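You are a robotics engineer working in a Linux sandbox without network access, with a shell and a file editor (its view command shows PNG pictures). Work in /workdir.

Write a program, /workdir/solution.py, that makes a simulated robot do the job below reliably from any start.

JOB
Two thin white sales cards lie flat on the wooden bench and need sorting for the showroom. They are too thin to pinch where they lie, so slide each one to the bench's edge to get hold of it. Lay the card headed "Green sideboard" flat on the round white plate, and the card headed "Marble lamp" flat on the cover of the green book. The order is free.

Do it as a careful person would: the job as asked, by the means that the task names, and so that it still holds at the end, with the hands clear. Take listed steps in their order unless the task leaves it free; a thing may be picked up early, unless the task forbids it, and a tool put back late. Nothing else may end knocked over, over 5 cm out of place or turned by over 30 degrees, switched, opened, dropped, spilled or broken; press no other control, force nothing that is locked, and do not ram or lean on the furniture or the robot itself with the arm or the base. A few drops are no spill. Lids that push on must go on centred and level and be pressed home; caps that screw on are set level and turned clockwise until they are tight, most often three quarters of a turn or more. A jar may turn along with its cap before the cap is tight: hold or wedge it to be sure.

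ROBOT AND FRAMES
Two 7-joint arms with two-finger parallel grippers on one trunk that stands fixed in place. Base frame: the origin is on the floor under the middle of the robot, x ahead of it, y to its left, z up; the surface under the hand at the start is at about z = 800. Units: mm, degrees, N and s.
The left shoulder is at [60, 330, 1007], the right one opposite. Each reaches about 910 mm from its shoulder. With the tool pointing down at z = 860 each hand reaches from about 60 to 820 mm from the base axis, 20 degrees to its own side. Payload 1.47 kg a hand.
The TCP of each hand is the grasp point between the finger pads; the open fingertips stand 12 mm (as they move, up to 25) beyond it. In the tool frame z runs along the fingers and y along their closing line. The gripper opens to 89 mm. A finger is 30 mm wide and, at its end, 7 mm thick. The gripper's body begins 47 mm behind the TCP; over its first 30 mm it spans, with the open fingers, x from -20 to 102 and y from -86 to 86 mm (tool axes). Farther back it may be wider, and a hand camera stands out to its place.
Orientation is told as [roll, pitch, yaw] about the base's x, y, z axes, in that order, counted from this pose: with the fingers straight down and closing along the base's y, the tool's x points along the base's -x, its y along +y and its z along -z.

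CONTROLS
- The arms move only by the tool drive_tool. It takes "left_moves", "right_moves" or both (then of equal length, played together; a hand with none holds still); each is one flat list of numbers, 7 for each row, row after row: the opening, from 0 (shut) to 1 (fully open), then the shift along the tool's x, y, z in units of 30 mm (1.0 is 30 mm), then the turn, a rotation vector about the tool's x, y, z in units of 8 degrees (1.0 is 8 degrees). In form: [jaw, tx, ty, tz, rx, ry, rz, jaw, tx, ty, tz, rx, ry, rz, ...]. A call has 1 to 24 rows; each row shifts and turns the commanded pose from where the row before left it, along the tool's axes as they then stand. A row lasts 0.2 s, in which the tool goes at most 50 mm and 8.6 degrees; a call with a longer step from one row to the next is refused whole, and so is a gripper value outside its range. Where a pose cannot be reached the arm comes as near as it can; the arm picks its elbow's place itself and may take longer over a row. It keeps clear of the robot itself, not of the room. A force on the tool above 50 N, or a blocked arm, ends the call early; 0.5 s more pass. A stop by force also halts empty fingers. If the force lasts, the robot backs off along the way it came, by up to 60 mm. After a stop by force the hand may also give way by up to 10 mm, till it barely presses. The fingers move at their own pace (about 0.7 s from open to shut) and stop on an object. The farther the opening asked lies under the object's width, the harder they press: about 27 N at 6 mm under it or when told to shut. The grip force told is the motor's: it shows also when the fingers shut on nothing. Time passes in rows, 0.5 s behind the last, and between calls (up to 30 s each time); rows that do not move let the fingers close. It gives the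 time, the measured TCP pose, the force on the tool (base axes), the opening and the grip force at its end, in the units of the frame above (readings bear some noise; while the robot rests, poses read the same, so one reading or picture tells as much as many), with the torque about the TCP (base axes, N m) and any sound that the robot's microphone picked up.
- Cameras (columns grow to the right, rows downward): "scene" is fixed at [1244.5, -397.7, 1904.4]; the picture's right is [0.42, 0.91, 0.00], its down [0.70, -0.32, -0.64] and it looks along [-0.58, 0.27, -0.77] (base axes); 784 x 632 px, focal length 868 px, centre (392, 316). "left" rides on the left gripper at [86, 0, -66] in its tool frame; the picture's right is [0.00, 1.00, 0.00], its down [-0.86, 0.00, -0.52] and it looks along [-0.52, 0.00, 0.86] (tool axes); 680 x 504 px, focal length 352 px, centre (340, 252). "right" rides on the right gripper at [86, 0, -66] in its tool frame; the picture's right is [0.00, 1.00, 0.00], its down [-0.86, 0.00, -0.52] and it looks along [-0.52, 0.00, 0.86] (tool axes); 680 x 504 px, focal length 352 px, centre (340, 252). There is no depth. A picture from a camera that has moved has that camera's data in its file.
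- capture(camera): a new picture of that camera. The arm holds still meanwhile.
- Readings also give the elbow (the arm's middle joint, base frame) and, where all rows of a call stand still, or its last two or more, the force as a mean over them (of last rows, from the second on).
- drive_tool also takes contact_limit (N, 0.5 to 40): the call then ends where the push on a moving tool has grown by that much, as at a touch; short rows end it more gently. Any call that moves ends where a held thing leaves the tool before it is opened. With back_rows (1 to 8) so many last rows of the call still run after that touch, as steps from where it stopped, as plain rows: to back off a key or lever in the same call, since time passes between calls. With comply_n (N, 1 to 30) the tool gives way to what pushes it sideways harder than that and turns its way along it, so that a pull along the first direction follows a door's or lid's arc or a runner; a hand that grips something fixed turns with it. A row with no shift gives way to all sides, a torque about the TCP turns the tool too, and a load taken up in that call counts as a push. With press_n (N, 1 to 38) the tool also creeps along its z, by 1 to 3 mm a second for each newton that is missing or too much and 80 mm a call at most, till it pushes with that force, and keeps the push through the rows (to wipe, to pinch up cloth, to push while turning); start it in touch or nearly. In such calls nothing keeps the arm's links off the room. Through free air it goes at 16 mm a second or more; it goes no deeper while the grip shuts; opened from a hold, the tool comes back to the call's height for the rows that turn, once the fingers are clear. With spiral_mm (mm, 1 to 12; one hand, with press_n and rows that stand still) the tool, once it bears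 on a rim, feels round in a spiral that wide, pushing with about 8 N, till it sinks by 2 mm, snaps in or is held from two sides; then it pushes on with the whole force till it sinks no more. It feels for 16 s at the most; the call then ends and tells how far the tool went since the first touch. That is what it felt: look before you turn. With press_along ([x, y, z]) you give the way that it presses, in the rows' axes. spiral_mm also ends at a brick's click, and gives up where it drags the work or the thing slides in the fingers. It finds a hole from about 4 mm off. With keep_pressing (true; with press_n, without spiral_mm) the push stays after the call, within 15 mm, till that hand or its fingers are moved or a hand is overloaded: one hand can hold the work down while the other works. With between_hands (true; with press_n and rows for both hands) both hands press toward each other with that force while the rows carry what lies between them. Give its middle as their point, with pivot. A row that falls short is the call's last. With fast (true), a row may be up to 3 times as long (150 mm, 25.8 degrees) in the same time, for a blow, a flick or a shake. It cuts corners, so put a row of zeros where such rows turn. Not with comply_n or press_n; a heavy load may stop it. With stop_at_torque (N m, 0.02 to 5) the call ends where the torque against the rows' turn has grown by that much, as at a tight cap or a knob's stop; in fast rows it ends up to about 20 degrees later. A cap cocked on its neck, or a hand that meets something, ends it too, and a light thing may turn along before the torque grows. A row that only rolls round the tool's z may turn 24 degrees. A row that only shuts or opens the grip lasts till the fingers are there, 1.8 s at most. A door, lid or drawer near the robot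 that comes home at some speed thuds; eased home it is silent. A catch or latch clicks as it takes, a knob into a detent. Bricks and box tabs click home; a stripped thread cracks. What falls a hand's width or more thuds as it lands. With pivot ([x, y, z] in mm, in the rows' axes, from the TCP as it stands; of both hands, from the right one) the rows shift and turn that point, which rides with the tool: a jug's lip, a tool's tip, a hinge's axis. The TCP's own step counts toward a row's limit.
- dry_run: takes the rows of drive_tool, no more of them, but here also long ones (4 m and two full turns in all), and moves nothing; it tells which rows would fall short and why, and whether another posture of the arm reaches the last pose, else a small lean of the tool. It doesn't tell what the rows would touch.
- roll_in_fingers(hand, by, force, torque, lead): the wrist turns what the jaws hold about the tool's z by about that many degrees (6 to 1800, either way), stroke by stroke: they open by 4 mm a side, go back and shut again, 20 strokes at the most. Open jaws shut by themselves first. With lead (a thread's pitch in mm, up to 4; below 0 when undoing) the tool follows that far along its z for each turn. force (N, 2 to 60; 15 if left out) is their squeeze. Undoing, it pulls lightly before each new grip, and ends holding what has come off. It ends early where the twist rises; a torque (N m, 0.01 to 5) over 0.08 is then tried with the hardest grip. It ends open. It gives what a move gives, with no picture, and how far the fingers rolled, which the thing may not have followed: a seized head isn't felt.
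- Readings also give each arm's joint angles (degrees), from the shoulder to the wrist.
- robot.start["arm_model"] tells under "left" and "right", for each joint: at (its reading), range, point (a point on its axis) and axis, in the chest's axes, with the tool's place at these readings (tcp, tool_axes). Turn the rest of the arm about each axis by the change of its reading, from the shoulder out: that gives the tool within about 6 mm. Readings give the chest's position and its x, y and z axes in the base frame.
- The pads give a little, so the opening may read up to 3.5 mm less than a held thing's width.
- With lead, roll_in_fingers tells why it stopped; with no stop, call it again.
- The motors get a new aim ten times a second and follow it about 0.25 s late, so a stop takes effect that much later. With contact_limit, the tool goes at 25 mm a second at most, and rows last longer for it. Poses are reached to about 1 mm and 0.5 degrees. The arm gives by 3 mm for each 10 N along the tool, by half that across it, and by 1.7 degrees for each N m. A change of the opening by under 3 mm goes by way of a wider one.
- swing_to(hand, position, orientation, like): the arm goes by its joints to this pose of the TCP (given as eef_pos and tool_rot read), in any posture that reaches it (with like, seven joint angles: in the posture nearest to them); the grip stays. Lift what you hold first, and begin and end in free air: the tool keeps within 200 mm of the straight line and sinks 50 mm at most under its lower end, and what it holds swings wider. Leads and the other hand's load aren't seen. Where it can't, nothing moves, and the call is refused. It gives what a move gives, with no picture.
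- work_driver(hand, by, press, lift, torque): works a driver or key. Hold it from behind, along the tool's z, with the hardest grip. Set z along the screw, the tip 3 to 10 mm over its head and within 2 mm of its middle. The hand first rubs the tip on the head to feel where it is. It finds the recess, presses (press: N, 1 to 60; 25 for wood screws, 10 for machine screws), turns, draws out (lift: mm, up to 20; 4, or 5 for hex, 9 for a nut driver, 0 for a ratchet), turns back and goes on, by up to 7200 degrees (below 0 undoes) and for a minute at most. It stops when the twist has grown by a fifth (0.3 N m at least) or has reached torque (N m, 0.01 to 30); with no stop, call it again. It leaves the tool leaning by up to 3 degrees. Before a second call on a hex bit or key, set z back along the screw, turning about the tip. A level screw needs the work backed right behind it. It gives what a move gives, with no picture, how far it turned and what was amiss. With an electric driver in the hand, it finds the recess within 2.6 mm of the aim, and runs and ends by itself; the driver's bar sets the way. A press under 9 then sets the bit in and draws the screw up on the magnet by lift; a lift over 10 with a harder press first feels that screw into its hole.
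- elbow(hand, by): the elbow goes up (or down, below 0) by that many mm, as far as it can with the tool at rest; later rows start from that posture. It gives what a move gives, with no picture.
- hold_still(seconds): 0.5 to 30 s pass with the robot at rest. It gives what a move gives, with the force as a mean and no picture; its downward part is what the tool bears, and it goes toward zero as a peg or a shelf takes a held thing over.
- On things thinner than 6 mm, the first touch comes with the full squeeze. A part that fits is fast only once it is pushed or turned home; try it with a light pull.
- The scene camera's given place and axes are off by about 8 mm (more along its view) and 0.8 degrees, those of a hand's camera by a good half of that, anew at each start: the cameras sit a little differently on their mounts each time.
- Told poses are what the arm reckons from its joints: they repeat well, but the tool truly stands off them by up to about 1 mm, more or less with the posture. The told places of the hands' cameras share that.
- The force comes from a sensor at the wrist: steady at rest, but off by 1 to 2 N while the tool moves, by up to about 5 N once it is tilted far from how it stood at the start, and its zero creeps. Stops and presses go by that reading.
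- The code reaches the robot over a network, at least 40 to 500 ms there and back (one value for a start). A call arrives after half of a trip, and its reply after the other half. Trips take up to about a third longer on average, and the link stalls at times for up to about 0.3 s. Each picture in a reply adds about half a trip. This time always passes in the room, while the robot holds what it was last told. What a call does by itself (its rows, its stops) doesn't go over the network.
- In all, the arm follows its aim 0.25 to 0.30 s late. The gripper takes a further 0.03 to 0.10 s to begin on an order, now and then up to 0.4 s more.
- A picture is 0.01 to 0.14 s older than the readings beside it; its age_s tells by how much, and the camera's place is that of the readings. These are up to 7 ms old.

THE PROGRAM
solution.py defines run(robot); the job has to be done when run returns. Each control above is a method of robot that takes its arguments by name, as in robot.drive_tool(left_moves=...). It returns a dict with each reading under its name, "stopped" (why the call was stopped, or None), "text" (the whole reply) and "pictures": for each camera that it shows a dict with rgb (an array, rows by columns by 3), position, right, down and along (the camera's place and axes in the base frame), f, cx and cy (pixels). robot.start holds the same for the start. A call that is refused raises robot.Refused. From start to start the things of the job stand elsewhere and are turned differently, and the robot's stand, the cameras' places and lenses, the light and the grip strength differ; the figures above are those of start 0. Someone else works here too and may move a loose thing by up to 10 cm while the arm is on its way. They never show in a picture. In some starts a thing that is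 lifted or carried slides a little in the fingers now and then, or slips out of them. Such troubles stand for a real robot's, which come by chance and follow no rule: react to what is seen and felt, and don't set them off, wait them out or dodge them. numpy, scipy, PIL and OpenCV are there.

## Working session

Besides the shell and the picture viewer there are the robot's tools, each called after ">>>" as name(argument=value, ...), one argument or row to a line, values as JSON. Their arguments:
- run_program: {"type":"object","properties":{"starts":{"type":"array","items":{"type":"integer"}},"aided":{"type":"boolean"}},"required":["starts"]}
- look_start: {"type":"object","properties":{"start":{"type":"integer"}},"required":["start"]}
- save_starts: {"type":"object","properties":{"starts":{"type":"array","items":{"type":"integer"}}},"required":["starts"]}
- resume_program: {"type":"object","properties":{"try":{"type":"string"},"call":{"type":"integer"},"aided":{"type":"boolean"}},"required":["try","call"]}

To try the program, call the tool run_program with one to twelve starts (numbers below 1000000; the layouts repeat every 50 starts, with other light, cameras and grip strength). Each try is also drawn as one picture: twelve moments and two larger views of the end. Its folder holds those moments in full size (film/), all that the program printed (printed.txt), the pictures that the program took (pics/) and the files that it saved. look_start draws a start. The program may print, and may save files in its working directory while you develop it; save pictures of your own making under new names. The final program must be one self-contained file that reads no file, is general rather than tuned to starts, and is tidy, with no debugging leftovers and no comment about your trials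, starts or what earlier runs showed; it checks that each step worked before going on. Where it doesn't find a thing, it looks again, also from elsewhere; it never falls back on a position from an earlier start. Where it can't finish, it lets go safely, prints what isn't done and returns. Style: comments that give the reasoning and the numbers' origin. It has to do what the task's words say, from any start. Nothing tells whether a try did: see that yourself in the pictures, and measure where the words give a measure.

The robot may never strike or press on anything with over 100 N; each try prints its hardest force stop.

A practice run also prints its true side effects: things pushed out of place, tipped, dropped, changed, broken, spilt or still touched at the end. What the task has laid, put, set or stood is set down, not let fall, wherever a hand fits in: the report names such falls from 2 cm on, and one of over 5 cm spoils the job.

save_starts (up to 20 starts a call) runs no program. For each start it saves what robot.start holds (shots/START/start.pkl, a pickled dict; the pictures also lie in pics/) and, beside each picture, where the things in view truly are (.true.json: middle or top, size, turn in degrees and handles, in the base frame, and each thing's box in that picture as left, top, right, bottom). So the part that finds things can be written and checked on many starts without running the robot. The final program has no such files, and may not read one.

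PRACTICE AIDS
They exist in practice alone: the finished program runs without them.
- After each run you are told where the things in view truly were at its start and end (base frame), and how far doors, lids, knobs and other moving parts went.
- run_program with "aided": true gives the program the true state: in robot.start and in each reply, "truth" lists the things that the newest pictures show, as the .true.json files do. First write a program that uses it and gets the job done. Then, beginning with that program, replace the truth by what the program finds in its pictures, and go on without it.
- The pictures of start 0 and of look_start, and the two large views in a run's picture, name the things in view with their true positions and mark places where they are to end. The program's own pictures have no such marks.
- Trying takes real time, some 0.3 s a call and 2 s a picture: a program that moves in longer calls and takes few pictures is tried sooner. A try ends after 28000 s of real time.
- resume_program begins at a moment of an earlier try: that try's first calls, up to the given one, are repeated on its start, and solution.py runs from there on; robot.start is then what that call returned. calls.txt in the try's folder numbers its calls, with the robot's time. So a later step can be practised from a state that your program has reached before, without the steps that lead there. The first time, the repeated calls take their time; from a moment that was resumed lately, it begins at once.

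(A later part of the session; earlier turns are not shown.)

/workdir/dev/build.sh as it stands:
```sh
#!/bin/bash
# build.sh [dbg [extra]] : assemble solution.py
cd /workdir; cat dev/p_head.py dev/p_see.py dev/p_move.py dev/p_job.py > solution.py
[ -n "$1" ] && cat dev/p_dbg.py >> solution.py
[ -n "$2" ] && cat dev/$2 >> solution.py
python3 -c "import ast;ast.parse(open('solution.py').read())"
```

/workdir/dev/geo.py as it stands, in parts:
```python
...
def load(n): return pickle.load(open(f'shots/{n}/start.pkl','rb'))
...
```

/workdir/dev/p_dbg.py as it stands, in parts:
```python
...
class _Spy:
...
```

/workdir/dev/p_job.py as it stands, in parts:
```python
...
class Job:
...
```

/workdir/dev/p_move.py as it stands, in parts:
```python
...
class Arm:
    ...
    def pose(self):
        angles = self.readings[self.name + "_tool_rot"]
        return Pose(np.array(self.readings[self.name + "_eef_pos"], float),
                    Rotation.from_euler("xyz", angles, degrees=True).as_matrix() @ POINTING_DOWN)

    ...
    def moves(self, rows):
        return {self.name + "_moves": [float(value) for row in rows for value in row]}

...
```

```bash
cd /workdir && cat > dev/x_probe.py <<'EOF'


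def run(robot):
    s=robot.start
    for k in s:
        if k not in ('pictures','arm_model','truth','text'): print(k,s[k])
    print(s.get('text'))
    r=_Spy(robot)
    r.start=dict(robot.start); r.start['pictures']={c:{'rgb':np.random.randint(0,255,(20,20,3)).astype(np.uint8)} for c in ('left','right')}
    job=Job(r)
    robot.capture(camera='scene')
    a=job.right
    print('pose',a.pose.at,a.pose.axes.round(2).tolist())
    rows=a.rows([a.rest],45,8)
    print(robot.dry_run(**a.moves(rows))['text'])
    for i in range(0,len(rows),2):
        rep=r.drive_tool(**a.moves(rows[i:i+2]))
        if rep['stopped']: print(rep['text']); break
    robot.capture(camera='scene')
    print('\n'.join([' '*100]*22))
EOF
dev/build.sh dbg x_probe.py
```

```text
(no output)
```

>>> resume_program(
  try="031_start52",
  call=191,
  aided=true,
)

```text
start 52: the program ran to its end; ended at 380 s after 11 calls; force stops 0; side effects: card is still touched; card doesn't lie flat; picture: runs/032_start52/film.png
truly, at the start (base frame, mm): sideboard sales card middle [347.0, 320.0, 800.0], turned 57.0 degrees; side plate middle [611.0, 421.0, 810.0], turned 112.0 degrees; lamp sales card middle [420.0, -110.0, 800.0], turned -115.0 degrees; dark linen book middle [630.0, -34.0, 814.0], turned 175.0 degrees; left cabinet door middle [806.0, 165.0, 1000.0], turned to 0.0 degrees (shut 0.0, open 100.0); right cabinet door middle [806.0, -65.0, 1000.0], turned to 0.0 degrees (shut 0.0, open 100.0); ink pad lid middle [799.0, 460.0, 814.0], turned to -0.0 degrees (shut 0.0, open 175.0); ink pad middle [800.0, 460.0, 806.0], turned -90.0 degrees; rubber stamp middle [740.0, 605.0, 839.0], turned -90.0 degrees
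truly, at the end (base frame, mm): sideboard sales card middle [616.0, 427.0, 858.0], turned 105.0 degrees; side plate middle [611.0, 421.0, 810.0], turned 112.0 degrees; lamp sales card middle [628.0, -37.0, 828.0], turned -155.0 degrees; dark linen book middle [630.0, -34.0, 814.0], turned 175.0 degrees; ink pad lid middle [799.0, 460.0, 814.0], turned to -0.0 degrees (shut 0.0, open 175.0); ink pad middle [800.0, 460.0, 806.0], turned -90.0 degrees; rubber stamp middle [740.0, 605.0, 839.0], turned -90.0 degrees; left cabinet door middle [806.0, 165.0, 1000.0], turned to 0.0 degrees (shut 0.0, open 100.0); waxing sponge middle [595.0, 740.0, 816.0]; beeswax block middle [740.0, 730.0, 813.0], turned -82.0 degrees; bulb carton middle [965.0, 450.0, 815.0], turned -90.0 degrees; new bulb middle [965.0, 417.0, 828.0], turned -90.0 degrees; new bulb middle [965.0, 483.0, 828.0], turned -90.0 degrees; accent lamp cord middle [891.0, 673.0, 808.0]; accent lamp plug middle [980.0, 610.0, 812.0], turned -90.0 degrees
truly, parts that move: left cabinet door turns from 0 (shut) to 100 (open) degrees: 0 at the start, 0 to 0 on the way, 0 at the end; right cabinet door turns from 0 (shut) to 100 (open) degrees: 0 at the start, 0 to 0 on the way, 0 at the end; ink pad lid turns from 0 (shut) to 175 (open) degrees: -0 at the start, -0 to -0 on the way, -0 at the end; kitchen scale tare button slides from 0 (shut) to 2 (open) mm: -0 at the start, -0 to -0 on the way, -0 at the end
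l=[136, -174, 1249] 
    [7] t=378.8 drive r [500.3, 269.2, 1153.6] F=[-0.1, -0.5, -0.1] w=88.7 q=[71, 26, -24, 73, 16, 40, -8] el=[136, -174, 1249] 
    [8] t=379.8 drive r [500.2, 269.2, 1153.5] F=[0.0, -0.3, -0.2] w=88.7 q=[71, 26, -24, 73, 16, 40, -8] el=[136, -174, 1249]
```

```bash
cd /workdir && grep -v "^ *$" runs/032_start52/printed.txt | cut -c1-400; ls runs/032_start52/pics
```

```text
stopped None
time_s 369.9
left_eef_pos [590.8, 401.8, 877.7]
left_tool_rot [-61.7, 0.0, 134.3]
left_wrist_force [-3.6, 2.0, 2.3]
left_wrist_torque [-0.36, -0.03, -0.51]
left_width 0.4
left_gripper_force 22.4
left_joint angles [68.2, 27.5, -69.2, 132.8, -101.6, 21.8, 59.8]
left_elbow [161.8, 207.1, 1258.0]
right_eef_pos [499.4, 269.8, 1153.6]
right_tool_rot [0.2, 43.2, -126.1]
right_wrist_force [-0.1, -0.4, -0.1]
right_wrist_torque [0.0, 0.0, 0.0]
right_width 88.7
right_gripper_force 0.0
right_joint angles [71.0, 26.1, -23.6, 73.0, 15.8, 40.0, -8.4]
right_elbow [135.8, -174.0, 1249.0]
chest position [0.0, -0.0, 1007.1]
chest axes [[1.0, 0.0, 0.0], [0.0, 1.0, 0.0], [0.0, 0.0, 1.0]]
taken 
taken
pose [ 499.4  269.8 1153.6] [[0.43, 0.81, 0.41], [0.59, -0.59, 0.55], [0.68, 0.0, -0.73]]
right hand would fall short: row 1, 2, 3, 4, 5, 6, 7, 8, 9, 10, 11, 12, 13, 14, 15 (row 1: the arm would meet the other arm; short by 44.0 mm and 4.0 degrees; another posture of the arm reaches the last pose)
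    [1] t=372.8 drive r [499.5, 269.8, 1153.7] F=[-0.1, -0.3, -0.2] w=88.7 q=[71, 26, -24, 73, 16, 40, -8] el=[136, -174, 1249] 
    [2] t=373.8 drive r [499.5, 269.8, 1153.7] F=[-0.2, -0.5, -0.1] w=88.7 q=[71, 26, -24, 73, 16, 40, -8] el=[136, -174, 1249] 
    [3] t=374.8 drive r [499.5, 269.8, 1153.7] F=[-0.2, -0.4, -0.1] w=88.7 q=[71, 26, -24, 73, 16, 40, -8] el=[136, -174, 1249] 
    [4] t=375.8 drive r [499.5, 269.8, 1153.7] F=[-0.3, -0.5, -0.2] w=88.7 q=[71, 26, -24, 73, 16, 40, -8] el=[136, -174, 1249] 
    [5] t=376.8 drive r [499.5, 269.8, 1153.7] F=[-0.2, -0.5, -0.1] w=88.7 q=[71, 26, -24, 73, 16, 40, -8] el=[136, -174, 1249] 
    [6] t=377.8 drive r [499.5, 269.8, 1153.7] F=[-0.2, -0.4, -0.1] w=88.7 q=[71, 26, -24, 73, 16, 40, -8] el=[136, -174, 1249] 
    [7] t=378.8 drive r [500.3, 269.2, 1153.6] F=[-0.1, -0.5, -0.1] w=88.7 q=[71, 26, -24, 73, 16, 40, -8] el=[136, -174, 1249] 
    [8] t=379.8 drive r [500.2, 269.2, 1153.5] F=[0.0, -0.3, -0.2] w=88.7 q=[71, 26, -24, 73, 16, 40, -8] el=[136, -174, 1249] 
228_right.json
228_right.png
229_scene.json
229_scene.png
239_scene.json
239_scene.png
```

View /workdir/runs/032_start52/pics/229_scene.png

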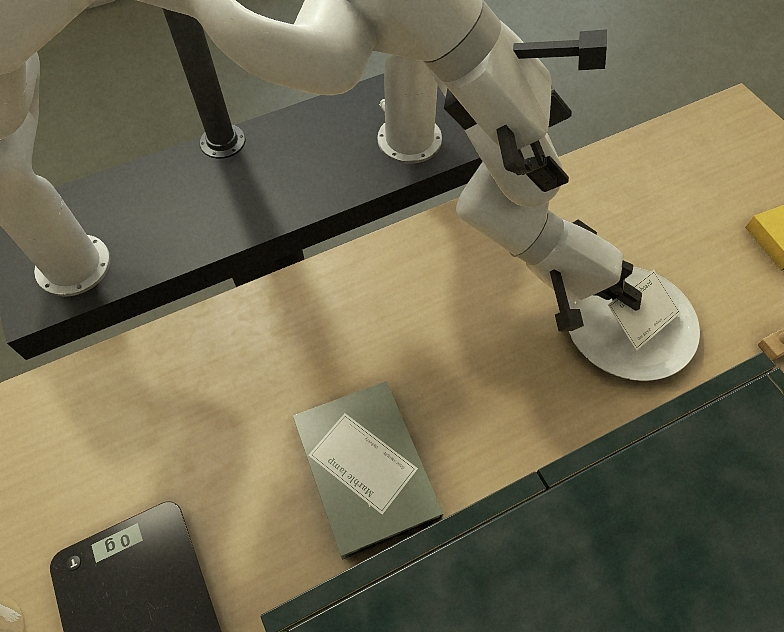

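```bash
cd /workdir && cat dev/kin.py; ls runs/031_start52/film; grep -n "check_hold Green\|hover left\|set_down left" -A3 runs/01[0-8]_start2/printed.txt | cut -c1-190 | head -40
```

```text
import numpy as np,pickle
from scipy.spatial.transform import Rotation as Rot
import sys; sys.path.insert(0,'dev')
from lib0 import *
S=pickle.load(open('shots/0/start.pkl','rb'))
class Arm:
    def __init__(s,h):
        m=S['arm_model'][h]; s.at=np.array(m['at']); s.pt=np.array(m['point'])+[0,0,1007]; s.ax=np.array(m['axis']); s.ax/=np.linalg.norm(s.ax,axis=1)[:,None]
        s.tcp=np.array(m['tcp'])+[0,0,1007]; s.R=np.array(m['tool_axes']).T; s.rng=np.array(m['range'])
    def fk(s,q):
        R=np.eye(3);t=np.zeros(3);P=[];A=[]
        for i in range(7):
            P.append(R@s.pt[i]+t);A.append(R@s.ax[i])
            r=Rot.from_rotvec(s.ax[i]*np.radians(q[i]-s.at[i])).as_matrix()
            t=t+R@(s.pt[i]-r@s.pt[i]);R=R@r
        p=R@s.tcp+t;P=np.array(P);A=np.array(A)
        J=np.vstack([np.cross(A,p-P).T/300,A.T])
        return p,R@s.R,J,P
    def step(s,q,P,R,it=30):
        q=np.array(q,float)
        for _ in range(it):
            p,r,J,_=s.fk(q)
            e=np.r_[(P-p)/300,Rot.from_matrix(R@r.T).as_rotvec()]
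            if np.linalg.norm(e)<1e-4: break
            d=J.T@np.linalg.solve(J@J.T+1e-4*np.eye(6),e)
            d*=min(1,0.2/np.abs(d).max())
            q+=np.degrees(d)
        return q
    def path(s,q,P,R,n=20):
        p,r,_,_=s.fk(q); rv=Rot.from_matrix(R@r.T).as_rotvec()
        for i in range(1,n+1): q=s.step(q,p+(np.array(P)-p)*i/n,Rot.from_rotvec(rv*i/n).as_matrix()@r)
        return q
if __name__=='__main__':
    a=Arm('left')
    q=np.array([60,-27,-25,147,-13,57,-136.])
    for P,R,real in [([260,104,930],side(8,0,1),[71,-18,30,169,-74,80,-118]),([249,104,803],side(8,0,1),[72,26,26,158,-83,93,-88]),([295,104,805],side(8,0,1),[67,24,21,160,-94,90,-89]),([295,104,851],side(8,0,1),[66,8,23,164,-90,85,-97]),([593,95,885],side(30,0,1),[32,14,-4,127,-124,29,-126]),([575,96,843],side(50,0,1),[30,17,-7,125,-89,14,-161])]:
        q=a.path(q,P,R); pts=a.fk(q)[3]; print(q.round(),real,'elbow',pts[3].round(),'wrist',pts[4].round(), 'real', a.fk(real)[3][3].round(),a.fk(real)[3][4].round())
00_0s.png
01_28s.png
02_57s.png
03_83s.png
04_111s.png
05_138s.png
06_166s.png
07_218s.png
08_275s.png
09_344s.png
10_433s.png
11_536s.png
runs/011_start2/printed.txt:110:> check_hold Green sideboard left 
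runs/011_start2/printed.txt-111-= check_hold held [-1.1  0.  44.2] Green [334.9 121.9 850.7] err [-0.1 -0.1 -0.3] yerr -1.1 tilt 9.0/9
runs/011_start2/printed.txt-112-    [148] dry: right hand would fall short: row 2 (row 2: the arm is stretched; short by 9.0 mm and 0.0 degrees; no clear posture reaches the last pose from h
runs/011_start2/printed.txt-113-    [150] t=283.4 drive r [499.3, 269.8, 1154.1] F=[0.0, 0.8, -0.6] w=88.7 q=[70, 26, -22, 73, 15, 40, -8] 
runs/011_start2/printed.txt:114:> hover left plate 
runs/011_start2/printed.txt-115-    [152] t=287.6 drive l [586.5, 396.3, 885.8] F=[1.9, 0.2, -0.4] w=0.3 q=[23, 10, -17, 136, -109, 46, 56] 
runs/011_start2/printed.txt-116-= hover yaw 44
runs/011_start2/printed.txt:117:> check_hold Green sideboard left 
runs/011_start2/printed.txt-118-= check_hold held [-1.3  0.  42.4] Green [613.3 424.2 868.5] err [-0.7 -0.8  0.5] yerr -1.0 tilt 24.1/24
runs/011_start2/printed.txt:119:> set_down left plate  44.378987550085085
runs/011_start2/printed.txt-120-    [154] t=289.8 drive l [587.8, 396.3, 880.6] F=[2.3, 0.2, -0.3] w=0.3 q=[32, 12, -27, 136, -108, 43, 56] 
runs/011_start2/printed.txt-121-    [155] t=291.8 drive l [587.3, 396.2, 857.0] F=[2.4, 0.1, -0.5] w=0.3 q=[32, 16, -26, 135, -110, 44, 62] 
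runs/011_start2/printed.txt-122-    [156] t=293.5 drive l [587.3, 396.2, 857.4] F=[2.6, 0.1, 0.5] w=21.6 q=[32, 16, -26, 135, -110, 43, 61] 
--
runs/012_start2/printed.txt:125:> check_hold Green sideboard left 
runs/012_start2/printed.txt-126-= check_hold held [-1.8  0.  37. ] Green [327.8 124.2 850.9] err [ 0.8 -0.8 -0.1] yerr -1.2 tilt 9.2/9
runs/012_start2/printed.txt-127-    [175] dry: right hand would fall short: row 2 (row 2: the arm is stretched; short by 8.0 mm and 0.0 degrees; no clear posture reaches the last pose from h
runs/012_start2/printed.txt-128-    [177] t=324.6 drive r [498.8, 270.6, 1151.7] F=[0.1, 0.6, -1.1] w=88.7 q=[76, 27, -30, 73, 21, 41, -11] el=[129, -167, 1246] 
runs/012_start2/printed.txt:129:> hover left plate 
runs/012_start2/printed.txt-130-    [179] t=330.1 drive l [594.2, 403.2, 873.8] F=[1.8, 0.3, -0.7] w=0.3 q=[67, 29, -68, 132, -102, 21, 61] el=[167, 202, 1253] 
runs/012_start2/printed.txt-131-= hover yaw 44
runs/012_start2/printed.txt:132:> check_hold Green sideboard left 
runs/012_start2/printed.txt-133-= check_hold held [-1.7  0.  35.5] Green [615.3 426.4 857. ] err [-0.7 -0.6 -0. ] yerr -1.0 tilt 28.3/28
runs/012_start2/printed.txt-134-    [181] t=332.0 drive r [498.8, 269.2, 1152.1] F=[0.4, 0.7, -1.1] w=88.7 q=[76, 27, -30, 73, 21, 40, -11] el=[128, -168, 1247] 
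runs/012_start2/printed.txt-135-    [182] t=334.6 swing r [389.4, -380.2, 1150.4] F=[0.2, 0.4, -0.7] w=88.7 q=[41, -52, -28, 128, -28, 82, 19] el=[-79, -481, 1223] 
runs/012_start2/printed.txt:136:> set_down left plate  44.43944969162173
runs/012_start2/printed.txt-137-    [183] t=335.7 drive l [595.3, 404.7, 869.5] F=[2.1, 0.3, -0.7] w=0.3 q=[66, 30, -68, 131, -102, 20, 61] el=[171, 202, 1252] 
runs/012_start2/printed.txt-138-    [184] t=337.1 drive l [595.6, 403.8, 859.4] F=[1.4, -0.6, 1.1] w=0.3 q=[64, 31, -66, 131, -103, 20, 64] el=[177, 197, 1246] 
runs/012_start2/printed.txt-139-    [185] t=339.2 drive l [595.6, 403.7, 859.2] F=[2.3, 0.0, -0.5] w=21.9 q=[64, 31, -66, 131, -103, 20, 64] el=[177, 197, 1246] 
```

```bash
cd /workdir && dev/build.sh dbg
```

```text
(no output)
```

>>> run_program(
  starts=[52],
  aided=true,
)

```text
start 52: the program ran to its end; ended at 376 s after 199 calls; force stops 0; side effects: none; picture: runs/033_start52/film.png
truly, at the start (base frame, mm): sideboard sales card middle [347.0, 320.0, 800.0], turned 57.0 degrees; side plate middle [611.0, 421.0, 810.0], turned 112.0 degrees; lamp sales card middle [420.0, -110.0, 800.0], turned -115.0 degrees; dark linen book middle [630.0, -34.0, 814.0], turned 175.0 degrees; left cabinet door middle [806.0, 165.0, 1000.0], turned to 0.0 degrees (shut 0.0, open 100.0); right cabinet door middle [806.0, -65.0, 1000.0], turned to 0.0 degrees (shut 0.0, open 100.0); ink pad lid middle [799.0, 460.0, 814.0], turned to -0.0 degrees (shut 0.0, open 175.0); ink pad middle [800.0, 460.0, 806.0], turned -90.0 degrees; rubber stamp middle [740.0, 605.0, 839.0], turned -90.0 degrees
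truly, at the end (base frame, mm): sideboard sales card middle [617.0, 415.0, 810.0], turned 107.0 degrees; side plate middle [611.0, 421.0, 810.0], turned 112.0 degrees; lamp sales card middle [628.0, -36.0, 828.0], turned -150.0 degrees; dark linen book middle [630.0, -34.0, 814.0], turned 175.0 degrees; kitchen scale tare button middle [579.0, -415.0, 819.0], slid to -0.0 (shut 0.0, open 2.0); glass candle holder middle [610.0, -540.0, 865.0], turned -90.0 degrees; kitchen scale middle [665.0, -360.0, 809.0], turned -90.0 degrees
truly, parts that move: left cabinet door turns from 0 (shut) to 100 (open) degrees: 0 at the start, 0 to 0 on the way, 0 at the end; right cabinet door turns from 0 (shut) to 100 (open) degrees: 0 at the start, 0 to 0 on the way, 0 at the end; ink pad lid turns from 0 (shut) to 175 (open) degrees: -0 at the start, -0 to -0 on the way, -0 at the end; kitchen scale tare button slides from 0 (shut) to 2 (open) mm: -0 at the start, -0 to -0 on the way, -0 at the end
 1.7 -4.2] yerr 0.0 tilt 0.0/0 | edge [268.3 115.  800.2] -0.4
> withdraw
    [199] t=376.0 drive r [390.1, -379.6, 1151.4] F=[-0.4, -0.1, -0.7] w=88.7 q=[48, -55, -30, 127, -33, 85, 23] el=[-64, -507, 1211] 
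"Green sideboard" lies on the plate.
"Marble lamp" lies on the book.
```

```bash
cd /workdir && grep -n "stopped" runs/033_start52/printed.txt | grep -v "changed by" | cut -c1-260; awk '/check_hold Green/{f=1} f' runs/033_start52/printed.txt | head -50 | cut -c1-250
```

```text
> check_hold Green sideboard left 
= check_hold held [-2.5  0.  38.9] Green [329.5 123.5 851.3] err [-0.5  2.5  0.3] yerr -0.3 tilt 9.1/9
    [178] dry: right hand would fall short: row 2 (row 2: the arm is stretched; short by 8.0 mm and 0.0 degrees; no clear posture reaches the last pose from here; it does with the tool 
    [180] t=335.8 drive r [498.0, 269.6, 1153.5] F=[-0.2, -0.3, 0.0] w=88.7 q=[70, 26, -22, 74, 15, 39, -8] el=[137, -177, 1250] 
> hover left plate 
    [182] t=341.2 drive l [592.5, 400.5, 878.6] F=[-3.2, 2.1, 2.7] w=0.4 q=[118, -29, -108, 136, -116, 67, 43] el=[176, 445, 1256] 
= hover yaw 44
> check_hold Green sideboard left 
= check_hold held [-2.3  0.  39.7] Green [615.9 426.6 859.9] err [-1.1  1.6 -0.1] yerr -0.7 tilt 28.1/28
    [184] t=346.7 drive r [390.3, -378.8, 1151.3] F=[-0.3, -0.1, -0.5] w=88.7 q=[48, -55, -30, 127, -33, 84, 23] el=[-65, -506, 1212] 
> set_down left plate  44.38897186154797
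    [185] t=347.7 drive l [592.0, 402.5, 873.5] F=[-3.3, 1.9, 2.6] w=0.4 q=[118, -30, -109, 137, -117, 67, 43] el=[179, 448, 1253] 
    [186] t=349.1 drive l [593.0, 401.1, 860.9] F=[-3.2, 2.2, 2.4] w=0.4 q=[121, -32, -112, 136, -119, 70, 45] el=[190, 453, 1245] 
    [187] t=350.7 drive l [593.0, 401.6, 860.8] F=[-3.3, 2.0, 2.5] w=22.0 q=[120, -32, -112, 136, -119, 70, 45] el=[189, 453, 1245] 
    [188] t=354.5 drive l [557.5, 367.8, 843.5] F=[-2.2, 0.7, 1.9] w=22.0 q=[111, -31, -102, 137, -101, 58, 33] el=[166, 463, 1252] 
    [189] t=356.6 drive l [543.4, 355.3, 923.2] F=[-2.2, 1.0, 1.6] w=22.0 q=[90, -28, -76, 139, -87, 59, 22] el=[110, 455, 1272] 
= set_down plate [610.1 422.6 820.2] err [-0.9  1.6  0.2]
> withdraw
    [190] t=359.1 drive l [391.3, 377.9, 1150.0] F=[-1.3, 0.0, 0.5] w=88.7 q=[62, -61, -33, 125, -42, 92, 32] el=[-27, 551, 1186] 
    [191] t=360.5 swing l [389.9, 379.4, 1150.2] F=[-1.4, -0.1, 0.4] w=88.7 q=[41, -52, -27, 127, -28, 82, 19] el=[-78, 480, 1224] 
> survey
    [193] t=362.4 drive l [491.2, 384.5, 1019.7] F=[-2.3, 0.5, 0.8] w=88.7 q=[43, -41, -46, 144, -41, 42, 22] el=[-35, 470, 1252] 
    [195] t=366.7 drive l [389.7, 379.8, 1149.7] F=[-1.4, 0.1, 0.0] w=88.7 q=[40, -52, -28, 128, -28, 81, 18] el=[-80, 481, 1222] 
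    [197] t=370.4 drive r [545.7, -35.9, 1019.6] F=[-0.2, -0.1, -0.8] w=88.7 q=[61, 1, -25, 116, -26, 40, 53] el=[106, -294, 1299] 
= survey Green [615.1 415.5 810.1] err [-1.9  0.5  0.1] yerr -0.7 tilt 3.7/3 | plate [609.4 421.  820.2] err [-1.6 -0.   0.2] | Marbl [627.7 -34.4 829.3] err [-0.3  1.6  1.3] yerr -0.3 tilt 2.3/0 | book [629.5 -32.3 823.8] err [-0.5  1.7 -4.2] yerr 0
> withdraw
    [199] t=376.0 drive r [390.1, -379.6, 1151.4] F=[-0.4, -0.1, -0.7] w=88.7 q=[48, -55, -30, 127, -33, 85, 23] el=[-64, -507, 1211] 
"Green sideboard" lies on the plate.
"Marble lamp" lies on the book.
                                                                                                    
                                                                                                    
                                                                                                    
                                                                                                    
                                                                                                    
                                                                                                    
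                                                                                                    
                                                                                                    
                                                                                                    
                                                                                                    
                                                                                                    
                                                                                                    
                                                                                                    
                                                                                                    
                                                                                                    
                                                                                                    
                                                                                                    
                                                                                                    
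                                                                                                    
                                                                                                    
                                                                                                    
```

```bash
cd /workdir && cat > solution.py <<'EOF'
def run(robot):
    s=robot.start
    print({k:s[k] for k in s if k in ('stopped','time_s') or k.endswith(('eef_pos','wrist_force','elbow','angles'))})
EOF
```

```text
(no output)
```

>>> resume_program(
  try="031_start52",
  call=205,
)

```text
start 52: the program ran to its end; ended at 397 s after 0 calls; force stops 1, the hardest at 50 N; side effects: none; picture: runs/034_start52/film.png
truly, at the start (base frame, mm): sideboard sales card middle [347.0, 320.0, 800.0], turned 57.0 degrees; side plate middle [611.0, 421.0, 810.0], turned 112.0 degrees; lamp sales card middle [420.0, -110.0, 800.0], turned -115.0 degrees; dark linen book middle [630.0, -34.0, 814.0], turned 175.0 degrees; left cabinet door middle [806.0, 165.0, 1000.0], turned to 0.0 degrees (shut 0.0, open 100.0); right cabinet door middle [806.0, -65.0, 1000.0], turned to 0.0 degrees (shut 0.0, open 100.0); ink pad lid middle [799.0, 460.0, 814.0], turned to -0.0 degrees (shut 0.0, open 175.0); ink pad middle [800.0, 460.0, 806.0], turned -90.0 degrees; rubber stamp middle [740.0, 605.0, 839.0], turned -90.0 degrees
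truly, at the end (base frame, mm): sideboard sales card middle [400.0, 152.0, 800.0], turned 72.0 degrees; side plate middle [611.0, 421.0, 810.0], turned 112.0 degrees; lamp sales card middle [628.0, -37.0, 828.0], turned -155.0 degrees; dark linen book middle [630.0, -34.0, 814.0], turned 175.0 degrees; kitchen scale tare button middle [579.0, -415.0, 819.0], slid to -0.0 (shut 0.0, open 2.0); glass candle holder middle [610.0, -540.0, 865.0], turned -90.0 degrees; kitchen scale middle [665.0, -360.0, 809.0], turned -90.0 degrees
truly, parts that move: left cabinet door turns from 0 (shut) to 100 (open) degrees: 0 at the start, 0 to 0 on the way, 0 at the end; right cabinet door turns from 0 (shut) to 100 (open) degrees: 0 at the start, 0 to 0 on the way, 0 at the end; ink pad lid turns from 0 (shut) to 175 (open) degrees: -0 at the start, -0 to -0 on the way, -0 at the end; kitchen scale tare button slides from 0 (shut) to 2 (open) mm: -0 at the start, -0 to -0 on the way, -0 at the end
{'stopped': 'stopped (left hand): the force on the tool passed its limit at 50 N (the readings are from after the stop); the commanded pose is now the measured one', 'time_s': 397.3, 'left_eef_pos': [308.0, 106.3, 809.3], 'left_wrist_force': [-3.9, 1.7, 10.8], 'left_joint angles': [161.6, 48.3, -93.4, 161.9, 66.1, 30.6, -46.2], 'left_elbow': [-129.0, 212.0, 1204.2], 'right_eef_pos': [390.6, -380.0, 1150.1], 'right_wrist_force': [-0.3, -0.3, -0.4], 'right_joint angles': [40.9, -51.9, -27.8, 127.1, -28.1, 81.7, 18.5], 'right_elbow': [-77.2, -480.9, 1224.2]}
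```

>>> resume_program(
  try="031_start52",
  call=204,
)

```text
start 52: the program ran to its end; ended at 396 s after 0 calls; force stops 0; side effects: none; picture: runs/035_start52/film.png
truly, at the start (base frame, mm): sideboard sales card middle [347.0, 320.0, 800.0], turned 57.0 degrees; side plate middle [611.0, 421.0, 810.0], turned 112.0 degrees; lamp sales card middle [420.0, -110.0, 800.0], turned -115.0 degrees; dark linen book middle [630.0, -34.0, 814.0], turned 175.0 degrees; left cabinet door middle [806.0, 165.0, 1000.0], turned to 0.0 degrees (shut 0.0, open 100.0); right cabinet door middle [806.0, -65.0, 1000.0], turned to 0.0 degrees (shut 0.0, open 100.0); ink pad lid middle [799.0, 460.0, 814.0], turned to -0.0 degrees (shut 0.0, open 175.0); ink pad middle [800.0, 460.0, 806.0], turned -90.0 degrees; rubber stamp middle [740.0, 605.0, 839.0], turned -90.0 degrees
truly, at the end (base frame, mm): sideboard sales card middle [400.0, 152.0, 800.0], turned 72.0 degrees; side plate middle [611.0, 421.0, 810.0], turned 112.0 degrees; lamp sales card middle [628.0, -37.0, 828.0], turned -155.0 degrees; dark linen book middle [630.0, -34.0, 814.0], turned 175.0 degrees; kitchen scale tare button middle [579.0, -415.0, 819.0], slid to -0.0 (shut 0.0, open 2.0); glass candle holder middle [610.0, -540.0, 865.0], turned -90.0 degrees; kitchen scale middle [665.0, -360.0, 809.0], turned -90.0 degrees
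truly, parts that move: left cabinet door turns from 0 (shut) to 100 (open) degrees: 0 at the start, 0 to 0 on the way, 0 at the end; right cabinet door turns from 0 (shut) to 100 (open) degrees: 0 at the start, 0 to 0 on the way, 0 at the end; ink pad lid turns from 0 (shut) to 175 (open) degrees: -0 at the start, -0 to -0 on the way, -0 at the end; kitchen scale tare button slides from 0 (shut) to 2 (open) mm: -0 at the start, -0 to -0 on the way, -0 at the end
{'stopped': None, 'time_s': 395.6, 'left_eef_pos': [320.1, 146.2, 846.0], 'left_wrist_force': [-3.6, 0.9, 0.9], 'left_joint angles': [175.4, 64.2, -85.7, 171.7, 66.9, 22.7, -58.2], 'left_elbow': [-200.0, 257.0, 1131.2], 'right_eef_pos': [390.5, -379.5, 1150.2], 'right_wrist_force': [-0.6, 0.0, -0.4], 'right_joint angles': [40.9, -51.9, -27.7, 127.1, -28.1, 81.7, 18.5], 'right_elbow': [-77.2, -480.9, 1224.2]}
```

>>> resume_program(
  try="031_start52",
  call=201,
)

```text
start 52: the program ran to its end; ended at 391 s after 0 calls; force stops 0; side effects: none; picture: runs/036_start52/film.png
truly, at the start (base frame, mm): sideboard sales card middle [347.0, 320.0, 800.0], turned 57.0 degrees; side plate middle [611.0, 421.0, 810.0], turned 112.0 degrees; lamp sales card middle [420.0, -110.0, 800.0], turned -115.0 degrees; dark linen book middle [630.0, -34.0, 814.0], turned 175.0 degrees; left cabinet door middle [806.0, 165.0, 1000.0], turned to 0.0 degrees (shut 0.0, open 100.0); right cabinet door middle [806.0, -65.0, 1000.0], turned to 0.0 degrees (shut 0.0, open 100.0); ink pad lid middle [799.0, 460.0, 814.0], turned to -0.0 degrees (shut 0.0, open 175.0); ink pad middle [800.0, 460.0, 806.0], turned -90.0 degrees; rubber stamp middle [740.0, 605.0, 839.0], turned -90.0 degrees
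truly, at the end (base frame, mm): sideboard sales card middle [400.0, 152.0, 800.0], turned 72.0 degrees; side plate middle [611.0, 421.0, 810.0], turned 112.0 degrees; lamp sales card middle [628.0, -37.0, 828.0], turned -155.0 degrees; dark linen book middle [630.0, -34.0, 814.0], turned 175.0 degrees; kitchen scale tare button middle [579.0, -415.0, 819.0], slid to -0.0 (shut 0.0, open 2.0); glass candle holder middle [610.0, -540.0, 865.0], turned -90.0 degrees; kitchen scale middle [665.0, -360.0, 809.0], turned -90.0 degrees
truly, parts that move: left cabinet door turns from 0 (shut) to 100 (open) degrees: 0 at the start, 0 to 0 on the way, 0 at the end; right cabinet door turns from 0 (shut) to 100 (open) degrees: 0 at the start, 0 to 0 on the way, 0 at the end; ink pad lid turns from 0 (shut) to 175 (open) degrees: -0 at the start, -0 to -0 on the way, -0 at the end; kitchen scale tare button slides from 0 (shut) to 2 (open) mm: -0 at the start, -0 to -0 on the way, -0 at the end
{'stopped': None, 'time_s': 391.2, 'left_eef_pos': [320.1, 147.0, 833.9], 'left_wrist_force': [-3.2, 0.8, 0.6], 'left_joint angles': [175.3, 45.9, -99.1, 177.1, 15.0, 6.0, -21.7], 'left_elbow': [-140.0, 262.0, 1217.2], 'right_eef_pos': [390.7, -379.5, 1150.1], 'right_wrist_force': [-0.3, -0.2, -0.4], 'right_joint angles': [40.9, -51.9, -27.7, 127.1, -28.1, 81.7, 18.5], 'right_elbow': [-77.2, -480.9, 1224.2]}
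```

>>> resume_program(
  try="031_start52",
  call=196,
)

```text
start 52: the program ran to its end; ended at 380 s after 0 calls; force stops 0; side effects: card is still touched; card doesn't lie flat; picture: runs/037_start52/film.png
truly, at the start (base frame, mm): sideboard sales card middle [347.0, 320.0, 800.0], turned 57.0 degrees; side plate middle [611.0, 421.0, 810.0], turned 112.0 degrees; lamp sales card middle [420.0, -110.0, 800.0], turned -115.0 degrees; dark linen book middle [630.0, -34.0, 814.0], turned 175.0 degrees; left cabinet door middle [806.0, 165.0, 1000.0], turned to 0.0 degrees (shut 0.0, open 100.0); right cabinet door middle [806.0, -65.0, 1000.0], turned to 0.0 degrees (shut 0.0, open 100.0); ink pad lid middle [799.0, 460.0, 814.0], turned to -0.0 degrees (shut 0.0, open 175.0); ink pad middle [800.0, 460.0, 806.0], turned -90.0 degrees; rubber stamp middle [740.0, 605.0, 839.0], turned -90.0 degrees
truly, at the end (base frame, mm): sideboard sales card middle [400.0, 158.0, 857.0], turned 68.0 degrees; side plate middle [611.0, 421.0, 810.0], turned 112.0 degrees; lamp sales card middle [628.0, -37.0, 828.0], turned -155.0 degrees; dark linen book middle [630.0, -34.0, 814.0], turned 175.0 degrees; kitchen scale tare button middle [579.0, -415.0, 819.0], slid to -0.0 (shut 0.0, open 2.0); glass candle holder middle [610.0, -540.0, 865.0], turned -90.0 degrees; kitchen scale middle [665.0, -360.0, 809.0], turned -90.0 degrees
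truly, parts that move: left cabinet door turns from 0 (shut) to 100 (open) degrees: 0 at the start, 0 to 0 on the way, 0 at the end; right cabinet door turns from 0 (shut) to 100 (open) degrees: 0 at the start, 0 to 0 on the way, 0 at the end; ink pad lid turns from 0 (shut) to 175 (open) degrees: -0 at the start, -0 to -0 on the way, -0 at the end; kitchen scale tare button slides from 0 (shut) to 2 (open) mm: -0 at the start, -0 to -0 on the way, -0 at the end
{'stopped': None, 'time_s': 380.3, 'left_eef_pos': [363.4, 152.4, 873.3], 'left_wrist_force': [-4.8, 2.5, 1.2], 'left_joint angles': [169.6, 42.1, -110.6, 167.9, -86.6, 21.6, 62.5], 'left_elbow': [-111.0, 249.0, 1237.2], 'right_eef_pos': [390.1, -379.8, 1150.3], 'right_wrist_force': [-0.3, -0.3, -0.7], 'right_joint angles': [40.9, -52.0, -27.7, 127.1, -28.1, 81.8, 18.5], 'right_elbow': [-77.2, -480.9, 1224.2]}
```

```bash
cd /workdir; python3 - <<'EOF'
import glob,re,pickle
S=pickle.load(open('shots/0/start.pkl','rb'))
print(S['arm_model']['left']['range']); print(S['arm_model']['left']['point'],S['arm_model']['left']['tcp'])
for r in sorted(glob.glob('runs/01[2-9]*')+glob.glob('runs/021*')+glob.glob('runs/033*')):
    L=open(r+'/printed.txt').read().split('\n')
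    for i,l in enumerate(L):
        if l.startswith('> hover') and 'bench' not in l:
            h=l.split()[2][0]
            pre=[x for x in L[:i] if f'drive {h} ' in x][-1]; post=[x for x in L[i:] if f'drive {h} ' in x][0]
            oth=[x for x in L[:i] if re.search(f'drive [^{h}] ',x)][-1]
            f=lambda x:re.search(r'(\[[-\d., ]+\]) F',x).group(1)+' '+x[x.index('q='):].strip()[:64]
            print(r[5:],h,f(pre),'->',f(post))
EOF
```

```text
[[-175.0, 175.0], [-116.0, 118.0], [-175.0, 175.0], [-3.0, 181.0], [-175.0, 175.0], [-95.0, 178.0], [-175.0, 175.0]]
[[60.0, 330.0, 0.0], [60.0, 330.0, 0.0], [1.8, 434.4, 267.5], [40.7, 405.3, 287.3], [309.9, 186.8, 342.9], [309.9, 186.8, 342.9], [367.3, 136.9, 245.9]] [367.3, 136.8, 96.1]
012_start2 r [290.6, -103.6, 856.6] q=[102, 6, -12, 164, -87, 80, 79] el=[54, -250, 1294] -> [610.5, -15.0, 878.8] q=[68, 45, -26, 89, -53, 65, 32] el=[173, -115, 1179]
012_start2 l [291.3, 122.9, 856.8] q=[57, 3, 33, 169, -90, 82, 82] el=[68, 266, 1298] -> [594.2, 403.2, 873.8] q=[67, 29, -68, 132, -102, 21, 61] el=[167, 202, 1253]
012_start3 l [341.0, 104.9, 856.3] q=[79, 5, -2, 164, -101, 78, 80] el=[77, 252, 1294] -> [610.0, 310.5, 876.4] q=[47, 16, -36, 131, -104, 35, 53] el=[165, 263, 1277]
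012_start3 r [340.6, -104.1, 858.2] q=[84, 6, -6, 164, -100, 78, 79] el=[75, -250, 1293] -> [623.3, 48.3, 877.0] q=[56, 32, -22, 105, -129, 21, 62] el=[185, -177, 1230]
012_start4 l [291.5, 106.2, 857.3] q=[37, 7, 52, 166, -91, 86, 80] el=[89, 257, 1294] -> [609.5, 152.2, 880.2] q=[10, 18, 21, 127, -110, 52, 50] el=[193, 287, 1270]
012_start4 r [290.4, -104.8, 857.6] q=[69, 5, 21, 165, -88, 83, 80] el=[70, -252, 1294] -> [556.0, -93.4, 878.0] q=[41, 12, -5, 133, -112, 42, 54] el=[149, -258, 1282]
012_start5 l [341.3, 104.0, 857.6] q=[38, 6, 38, 165, -103, 82, 78] el=[97, 260, 1294] -> [600.9, 209.5, 879.7] q=[14, 14, 12, 132, -109, 47, 52] el=[173, 292, 1280]
012_start5 r [341.3, -101.8, 858.5] q=[48, 6, 28, 164, -102, 82, 79] el=[93, -256, 1293] -> [621.2, -143.4, 880.8] q=[23, 17, 4, 127, -123, 39, 56] el=[184, -275, 1272]
012_start6 r [340.9, -105.4, 857.9] q=[103, 6, -26, 164, -100, 76, 80] el=[64, -248, 1293] -> [658.4, -108.4, 880.8] q=[68, 33, -46, 113, -111, 21, 61] el=[167, -167, 1232]
012_start6 l [340.7, 125.6, 858.9] q=[69, 3, 7, 168, -103, 79, 80] el=[78, 266, 1297] -> [624.4, 246.4, 876.9] q=[41, 17, -23, 127, -105, 38, 52] el=[174, 258, 1272]
012_start7 l [390.7, 103.5, 858.2] q=[35, 8, 29, 162, -115, 79, 77] el=[115, 260, 1291] -> [693.0, 122.1, 884.2] q=[17, 30, 12, 108, -108, 48, 43] el=[240, 262, 1234]
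012_start7 r [390.7, -103.7, 859.0] q=[76, 7, -10, 161, -112, 75, 79] el=[91, -247, 1291] -> [684.1, -143.5, 881.3] q=[47, 28, -28, 113, -135, 27, 71] el=[201, -215, 1243]
018_start10 r [391.8, -102.5, 859.6] q=[69, 7, -4, 161, -113, 75, 79] el=[95, -250, 1292] -> [668.0, -150.8, 883.5] q=[43, 24, -23, 117, -128, 30, 64] el=[194, -231, 1254]
018_start10 l [390.3, 103.0, 860.8] q=[73, 7, -8, 161, -113, 76, 79] el=[92, 249, 1292] -> [728.5, 110.5, 877.5] q=[43, 38, -23, 98, -89, 28, 35] el=[232, 196, 1209]
018_start11 l [390.6, 103.8, 857.9] q=[49, 7, 15, 162, -114, 77, 78] el=[106, 256, 1292] -> [605.3, 197.3, 881.1] q=[29, 15, -2, 130, -107, 47, 53] el=[172, 271, 1277]
018_start11 r [391.5, -123.1, 857.8] q=[43, 6, 20, 164, -116, 78, 80] el=[105, -264, 1294] -> [660.8, -141.3, 886.5] q=[30, 35, 7, 102, -86, 71, 44] el=[240, -218, 1216]
018_start12 l [291.1, 105.3, 856.6] q=[51, 6, 38, 166, -90, 84, 80] el=[78, 256, 1295] -> [634.0, 310.8, 882.3] q=[14, 17, 0, 128, -108, 48, 53] el=[191, 296, 1272]
018_start12 r [291.5, -105.3, 857.3] q=[48, 6, 42, 166, -90, 84, 80] el=[80, -257, 1295] -> [602.0, -52.2, 882.0] q=[24, 24, 17, 121, -112, 56, 51] el=[202, -249, 1256]
018_start13 l [391.0, 103.1, 857.1] q=[50, 8, 14, 161, -114, 78, 79] el=[107, 253, 1291] -> [602.0, 293.5, 882.3] q=[25, 12, -8, 134, -108, 46, 54] el=[166, 288, 1282]
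018_start13 r [391.7, -105.1, 857.2] q=[52, 7, 13, 162, -114, 77, 79] el=[106, -254, 1291] -> [630.5, -22.2, 884.3] q=[37, 28, 3, 113, -110, 50, 50] el=[205, -216, 1240]
018_start14 l [341.2, 106.0, 859.5] q=[41, 5, 34, 165, -103, 81, 79] el=[91, 263, 1295] -> [531.1, 277.0, 884.4] q=[16, 2, 7, 147, -107, 51, 57] el=[118, 307, 1298]
018_start14 r [340.5, -108.1, 859.6] q=[58, 6, 19, 165, -102, 82, 80] el=[87, -254, 1294] -> [560.1, -122.8, 877.2] q=[34, 10, -2, 135, -118, 40, 56] el=[147, -273, 1286]
018_start8 l [291.1, 89.0, 859.3] q=[60, 7, 30, 163, -89, 84, 79] el=[77, 248, 1293] -> [622.0, 176.1, 884.1] q=[28, 18, 0, 126, -109, 48, 52] el=[184, 265, 1270]
018_start8 r [291.2, -107.9, 858.8] q=[44, 6, 46, 166, -90, 86, 80] el=[83, -256, 1294] -> [571.7, -69.7, 885.4] q=[22, 21, 23, 125, -105, 63, 51] el=[192, -254, 1263]
019_start13 r [391.8, -103.8, 858.1] q=[97, 9, -32, 161, -112, 72, 81] el=[77, -239, 1290] -> [561.0, -45.6, 884.9] q=[82, 24, -41, 126, -104, 41, 60] el=[116, -182, 1259]
019_start14 l [340.9, 102.8, 858.8] q=[41, 6, 35, 165, -103, 81, 79] el=[94, 261, 1295] -> [501.2, 248.3, 881.6] q=[19, 0, 12, 150, -101, 56, 58] el=[107, 302, 1300]
019_start14 l [340.9, 124.6, 858.8] q=[73, 2, 2, 168, -104, 78, 80] el=[76, 269, 1298] -> [517.9, 267.1, 883.8] q=[48, 1, -22, 149, -106, 53, 58] el=[110, 304, 1299]
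019_start14 r [339.9, -104.1, 859.2] q=[69, 6, 8, 164, -101, 80, 80] el=[82, -250, 1293] -> [399.8, -108.6, 878.1] q=[58, -8, -3, 158, -99, 54, 56] el=[69, -321, 1304]
019_start14 r [340.0, -103.9, 860.0] q=[56, 6, 21, 164, -102, 81, 80] el=[88, -254, 1294] -> [562.8, -128.5, 875.8] q=[31, 9, -4, 136, -133, 33, 62] el=[146, -283, 1288]
019_start15 r [341.7, -107.0, 857.1] q=[72, 5, 4, 165, -101, 78, 80] el=[80, -256, 1295] -> [400.1, -116.7, 881.6] q=[64, 13, -1, 135, -64, 80, 58] el=[111, -227, 1281]
019_start15 r [340.6, -104.7, 858.0] q=[83, 6, -6, 164, -100, 79, 80] el=[75, -248, 1293] -> [648.1, -176.1, 873.5] q=[52, 25, -31, 119, -101, 32, 50] el=[182, -217, 1254]
019_start15 l [341.1, 105.7, 858.3] q=[70, 5, 6, 165, -102, 79, 79] el=[80, 257, 1295] -> [612.2, 182.6, 879.5] q=[46, 18, -18, 126, -102, 44, 52] el=[170, 242, 1269]
019_start16 r [340.6, -122.6, 858.1] q=[71, 4, 5, 167, -102, 80, 81] el=[79, -260, 1296] -> [410.4, -102.6, 874.7] q=[60, -3, -5, 152, -91, 56, 54] el=[83, -299, 1302]
019_start17 l [341.1, 125.1, 858.2] q=[40, 2, 35, 168, -104, 79, 80] el=[84, 271, 1298] -> [397.7, 146.3, 883.2] q=[32, -3, 28, 154, -82, 66, 59] el=[75, 292, 1302]
019_start17 l [341.1, 106.1, 858.3] q=[52, 5, 24, 165, -102, 80, 79] el=[88, 260, 1295] -> [605.7, 219.3, 881.4] q=[25, 14, -2, 131, -107, 44, 51] el=[169, 281, 1279]
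019_start17 r [341.4, -128.1, 858.6] q=[76, 2, 0, 169, -104, 78, 81] el=[76, -270, 1298] -> [459.9, -92.2, 884.1] q=[65, 18, -8, 128, -71, 74, 54] el=[125, -207, 1270]
019_start17 r [340.7, -106.0, 858.7] q=[65, 5, 11, 165, -102, 79, 79] el=[82, -256, 1295] -> [542.3, -82.8, 885.6] q=[47, 14, -4, 134, -109, 54, 58] el=[145, -245, 1279]
019_start18 r [291.6, -124.4, 857.8] q=[73, 2, 17, 169, -89, 81, 80] el=[63, -268, 1298] -> [488.3, -204.0, 884.8] q=[44, -6, -14, 157, -129, 48, 65] el=[83, -326, 1304]
019_start7 l [391.2, 102.4, 857.6] q=[36, 8, 29, 161, -115, 79, 78] el=[116, 259, 1291] -> [589.9, 117.6, 883.9] q=[22, 18, 15, 127, -105, 54, 50] el=[183, 266, 1271]
019_start7 r [391.0, -107.4, 858.0] q=[98, 8, -33, 161, -112, 72, 81] el=[76, -241, 1291] -> [676.1, -145.1, 884.2] q=[62, 33, -45, 113, -136, 22, 81] el=[181, -179, 1233]
019_start7 l [391.3, 103.9, 857.9] q=[90, 8, -25, 161, -113, 73, 80] el=[83, 244, 1291] -> [692.9, 118.5, 884.6] q=[60, 36, -38, 107, -95, 28, 49] el=[193, 169, 1219]
021_start13 l [391.2, 103.8, 858.5] q=[48, 7, 17, 162, -114, 78, 78] el=[107, 256, 1291] -> [493.3, 193.6, 881.8] q=[35, 5, 6, 144, -89, 61, 55] el=[120, 282, 1295]
021_start13 r [391.7, -104.4, 858.3] q=[54, 7, 10, 162, -114, 76, 78] el=[103, -256, 1292] -> [532.2, -56.4, 883.5] q=[43, 15, 3, 133, -109, 56, 57] el=[149, -242, 1277]
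021_start13 l [391.1, 105.9, 858.0] q=[56, 6, 8, 162, -114, 76, 79] el=[101, 256, 1292] -> [598.5, 290.8, 882.6] q=[32, 13, -13, 134, -108, 49, 57] el=[165, 280, 1281]
021_start13 r [391.4, -104.5, 857.2] q=[55, 7, 10, 161, -114, 76, 79] el=[103, -254, 1292] -> [633.7, -26.1, 883.6] q=[39, 28, -1, 114, -114, 47, 53] el=[202, -216, 1243]
021_start15 r [340.7, -104.6, 857.5] q=[78, 5, -2, 164, -101, 78, 80] el=[77, -254, 1294] -> [616.9, -152.3, 881.8] q=[54, 30, -20, 112, -75, 60, 45] el=[185, -187, 1236]
021_start15 l [340.7, 105.0, 857.5] q=[37, 7, 39, 165, -103, 82, 79] el=[99, 259, 1293] -> [576.6, 171.6, 881.5] q=[16, 14, 17, 132, -103, 55, 51] el=[171, 282, 1279]
021_start15 l [341.1, 105.0, 857.1] q=[68, 5, 9, 165, -102, 79, 79] el=[82, 257, 1295] -> [677.6, 199.4, 883.9] q=[39, 26, -18, 115, -104, 41, 51] el=[206, 233, 1248]
021_start16 r [340.2, -121.9, 858.5] q=[42, 5, 34, 167, -102, 82, 80] el=[91, -263, 1295] -> [397.4, -104.5, 876.6] q=[33, -5, 25, 154, -89, 56, 55] el=[68, -299, 1303]
021_start16 r [340.4, -104.8, 859.1] q=[41, 7, 36, 164, -102, 84, 79] el=[100, -254, 1292] -> [539.1, -72.4, 876.0] q=[23, 12, 17, 134, -114, 46, 53] el=[156, -273, 1283]
021_start16 l [340.9, 104.4, 857.8] q=[64, 6, 13, 164, -102, 80, 79] el=[84, 254, 1294] -> [610.3, 165.0, 880.5] q=[38, 17, -10, 126, -101, 43, 49] el=[173, 253, 1272]
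021_start18 r [290.5, -120.4, 858.7] q=[55, 3, 35, 169, -89, 82, 80] el=[68, -267, 1298] -> [417.8, -175.9, 885.7] q=[34, -14, 11, 165, -112, 52, 63] el=[38, -333, 1304]
021_start18 l [291.3, 105.8, 858.0] q=[61, 5, 29, 166, -89, 83, 80] el=[72, 257, 1295] -> [511.1, 85.1, 884.8] q=[38, 10, 7, 138, -103, 54, 54] el=[134, 263, 1287]
021_start18 l [291.1, 106.7, 859.3] q=[62, 4, 28, 166, -89, 83, 80] el=[70, 258, 1296] -> [661.7, 77.3, 880.7] q=[32, 28, 0, 111, -104, 41, 44] el=[214, 234, 1243]
021_start18 r [290.9, -101.7, 859.2] q=[42, 6, 48, 165, -90, 85, 79] el=[84, -256, 1294] -> [523.3, -219.5, 884.6] q=[11, -1, 13, 152, -135, 46, 68] el=[102, -310, 1301]
021_start3 l [341.1, 103.3, 856.5] q=[45, 6, 31, 164, -102, 81, 79] el=[95, 256, 1293] -> [503.5, 228.9, 876.3] q=[24, 2, 9, 145, -92, 54, 53] el=[115, 297, 1298]
021_start3 r [341.1, -106.1, 858.7] q=[81, 5, -4, 164, -101, 79, 79] el=[76, -252, 1294] -> [560.0, 15.2, 877.1] q=[60, 20, -22, 122, -133, 28, 66] el=[151, -211, 1264]
021_start3 r [340.9, -103.7, 856.7] q=[70, 6, 7, 164, -101, 80, 80] el=[82, -251, 1293] -> [623.2, 54.0, 877.7] q=[50, 32, -9, 104, -100, 36, 41] el=[196, -181, 1226]
021_start3 l [340.8, 105.0, 856.9] q=[68, 6, 9, 164, -101, 80, 79] el=[83, 252, 1293] -> [607.9, 311.2, 873.1] q=[34, 13, -23, 131, -101, 34, 47] el=[167, 284, 1281]
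021_start6 r [340.5, -106.6, 858.4] q=[73, 5, 4, 165, -101, 79, 79] el=[79, -255, 1294] -> [530.0, -108.8, 880.9] q=[51, 8, -14, 140, -117, 44, 59] el=[126, -268, 1291]
021_start6 l [340.6, 122.1, 858.7] q=[68, 3, 8, 168, -103, 79, 80] el=[79, 263, 1297] -> [490.8, 189.3, 879.1] q=[49, 1, -11, 146, -92, 53, 52] el=[106, 293, 1299]
021_start6 l [340.6, 104.3, 857.1] q=[65, 6, 12, 164, -102, 80, 80] el=[84, 254, 1294] -> [606.6, 245.5, 881.4] q=[35, 14, -14, 132, -108, 45, 55] el=[167, 270, 1278]
021_start6 r [340.4, -104.5, 858.7] q=[55, 6, 22, 164, -101, 81, 79] el=[89, -254, 1293] -> [694.3, -122.4, 879.2] q=[24, 28, -2, 110, -130, 29, 56] el=[227, -257, 1242]
033_start52 r [290.4, -104.2, 857.3] q=[38, 8, 51, 165, -90, 87, 79] el=[92, -253, 1293] -> [605.9, -7.0, 879.5] q=[30, 46, 28, 87, -84, 89, 41] el=[259, -186, 1176]
033_start52 l [291.1, 121.4, 857.5] q=[63, 3, 27, 168, -89, 82, 82] el=[67, 263, 1297] -> [592.5, 400.5, 878.6] q=[118, -29, -108, 136, -116, 67, 43] el=[176, 445, 1256]
```

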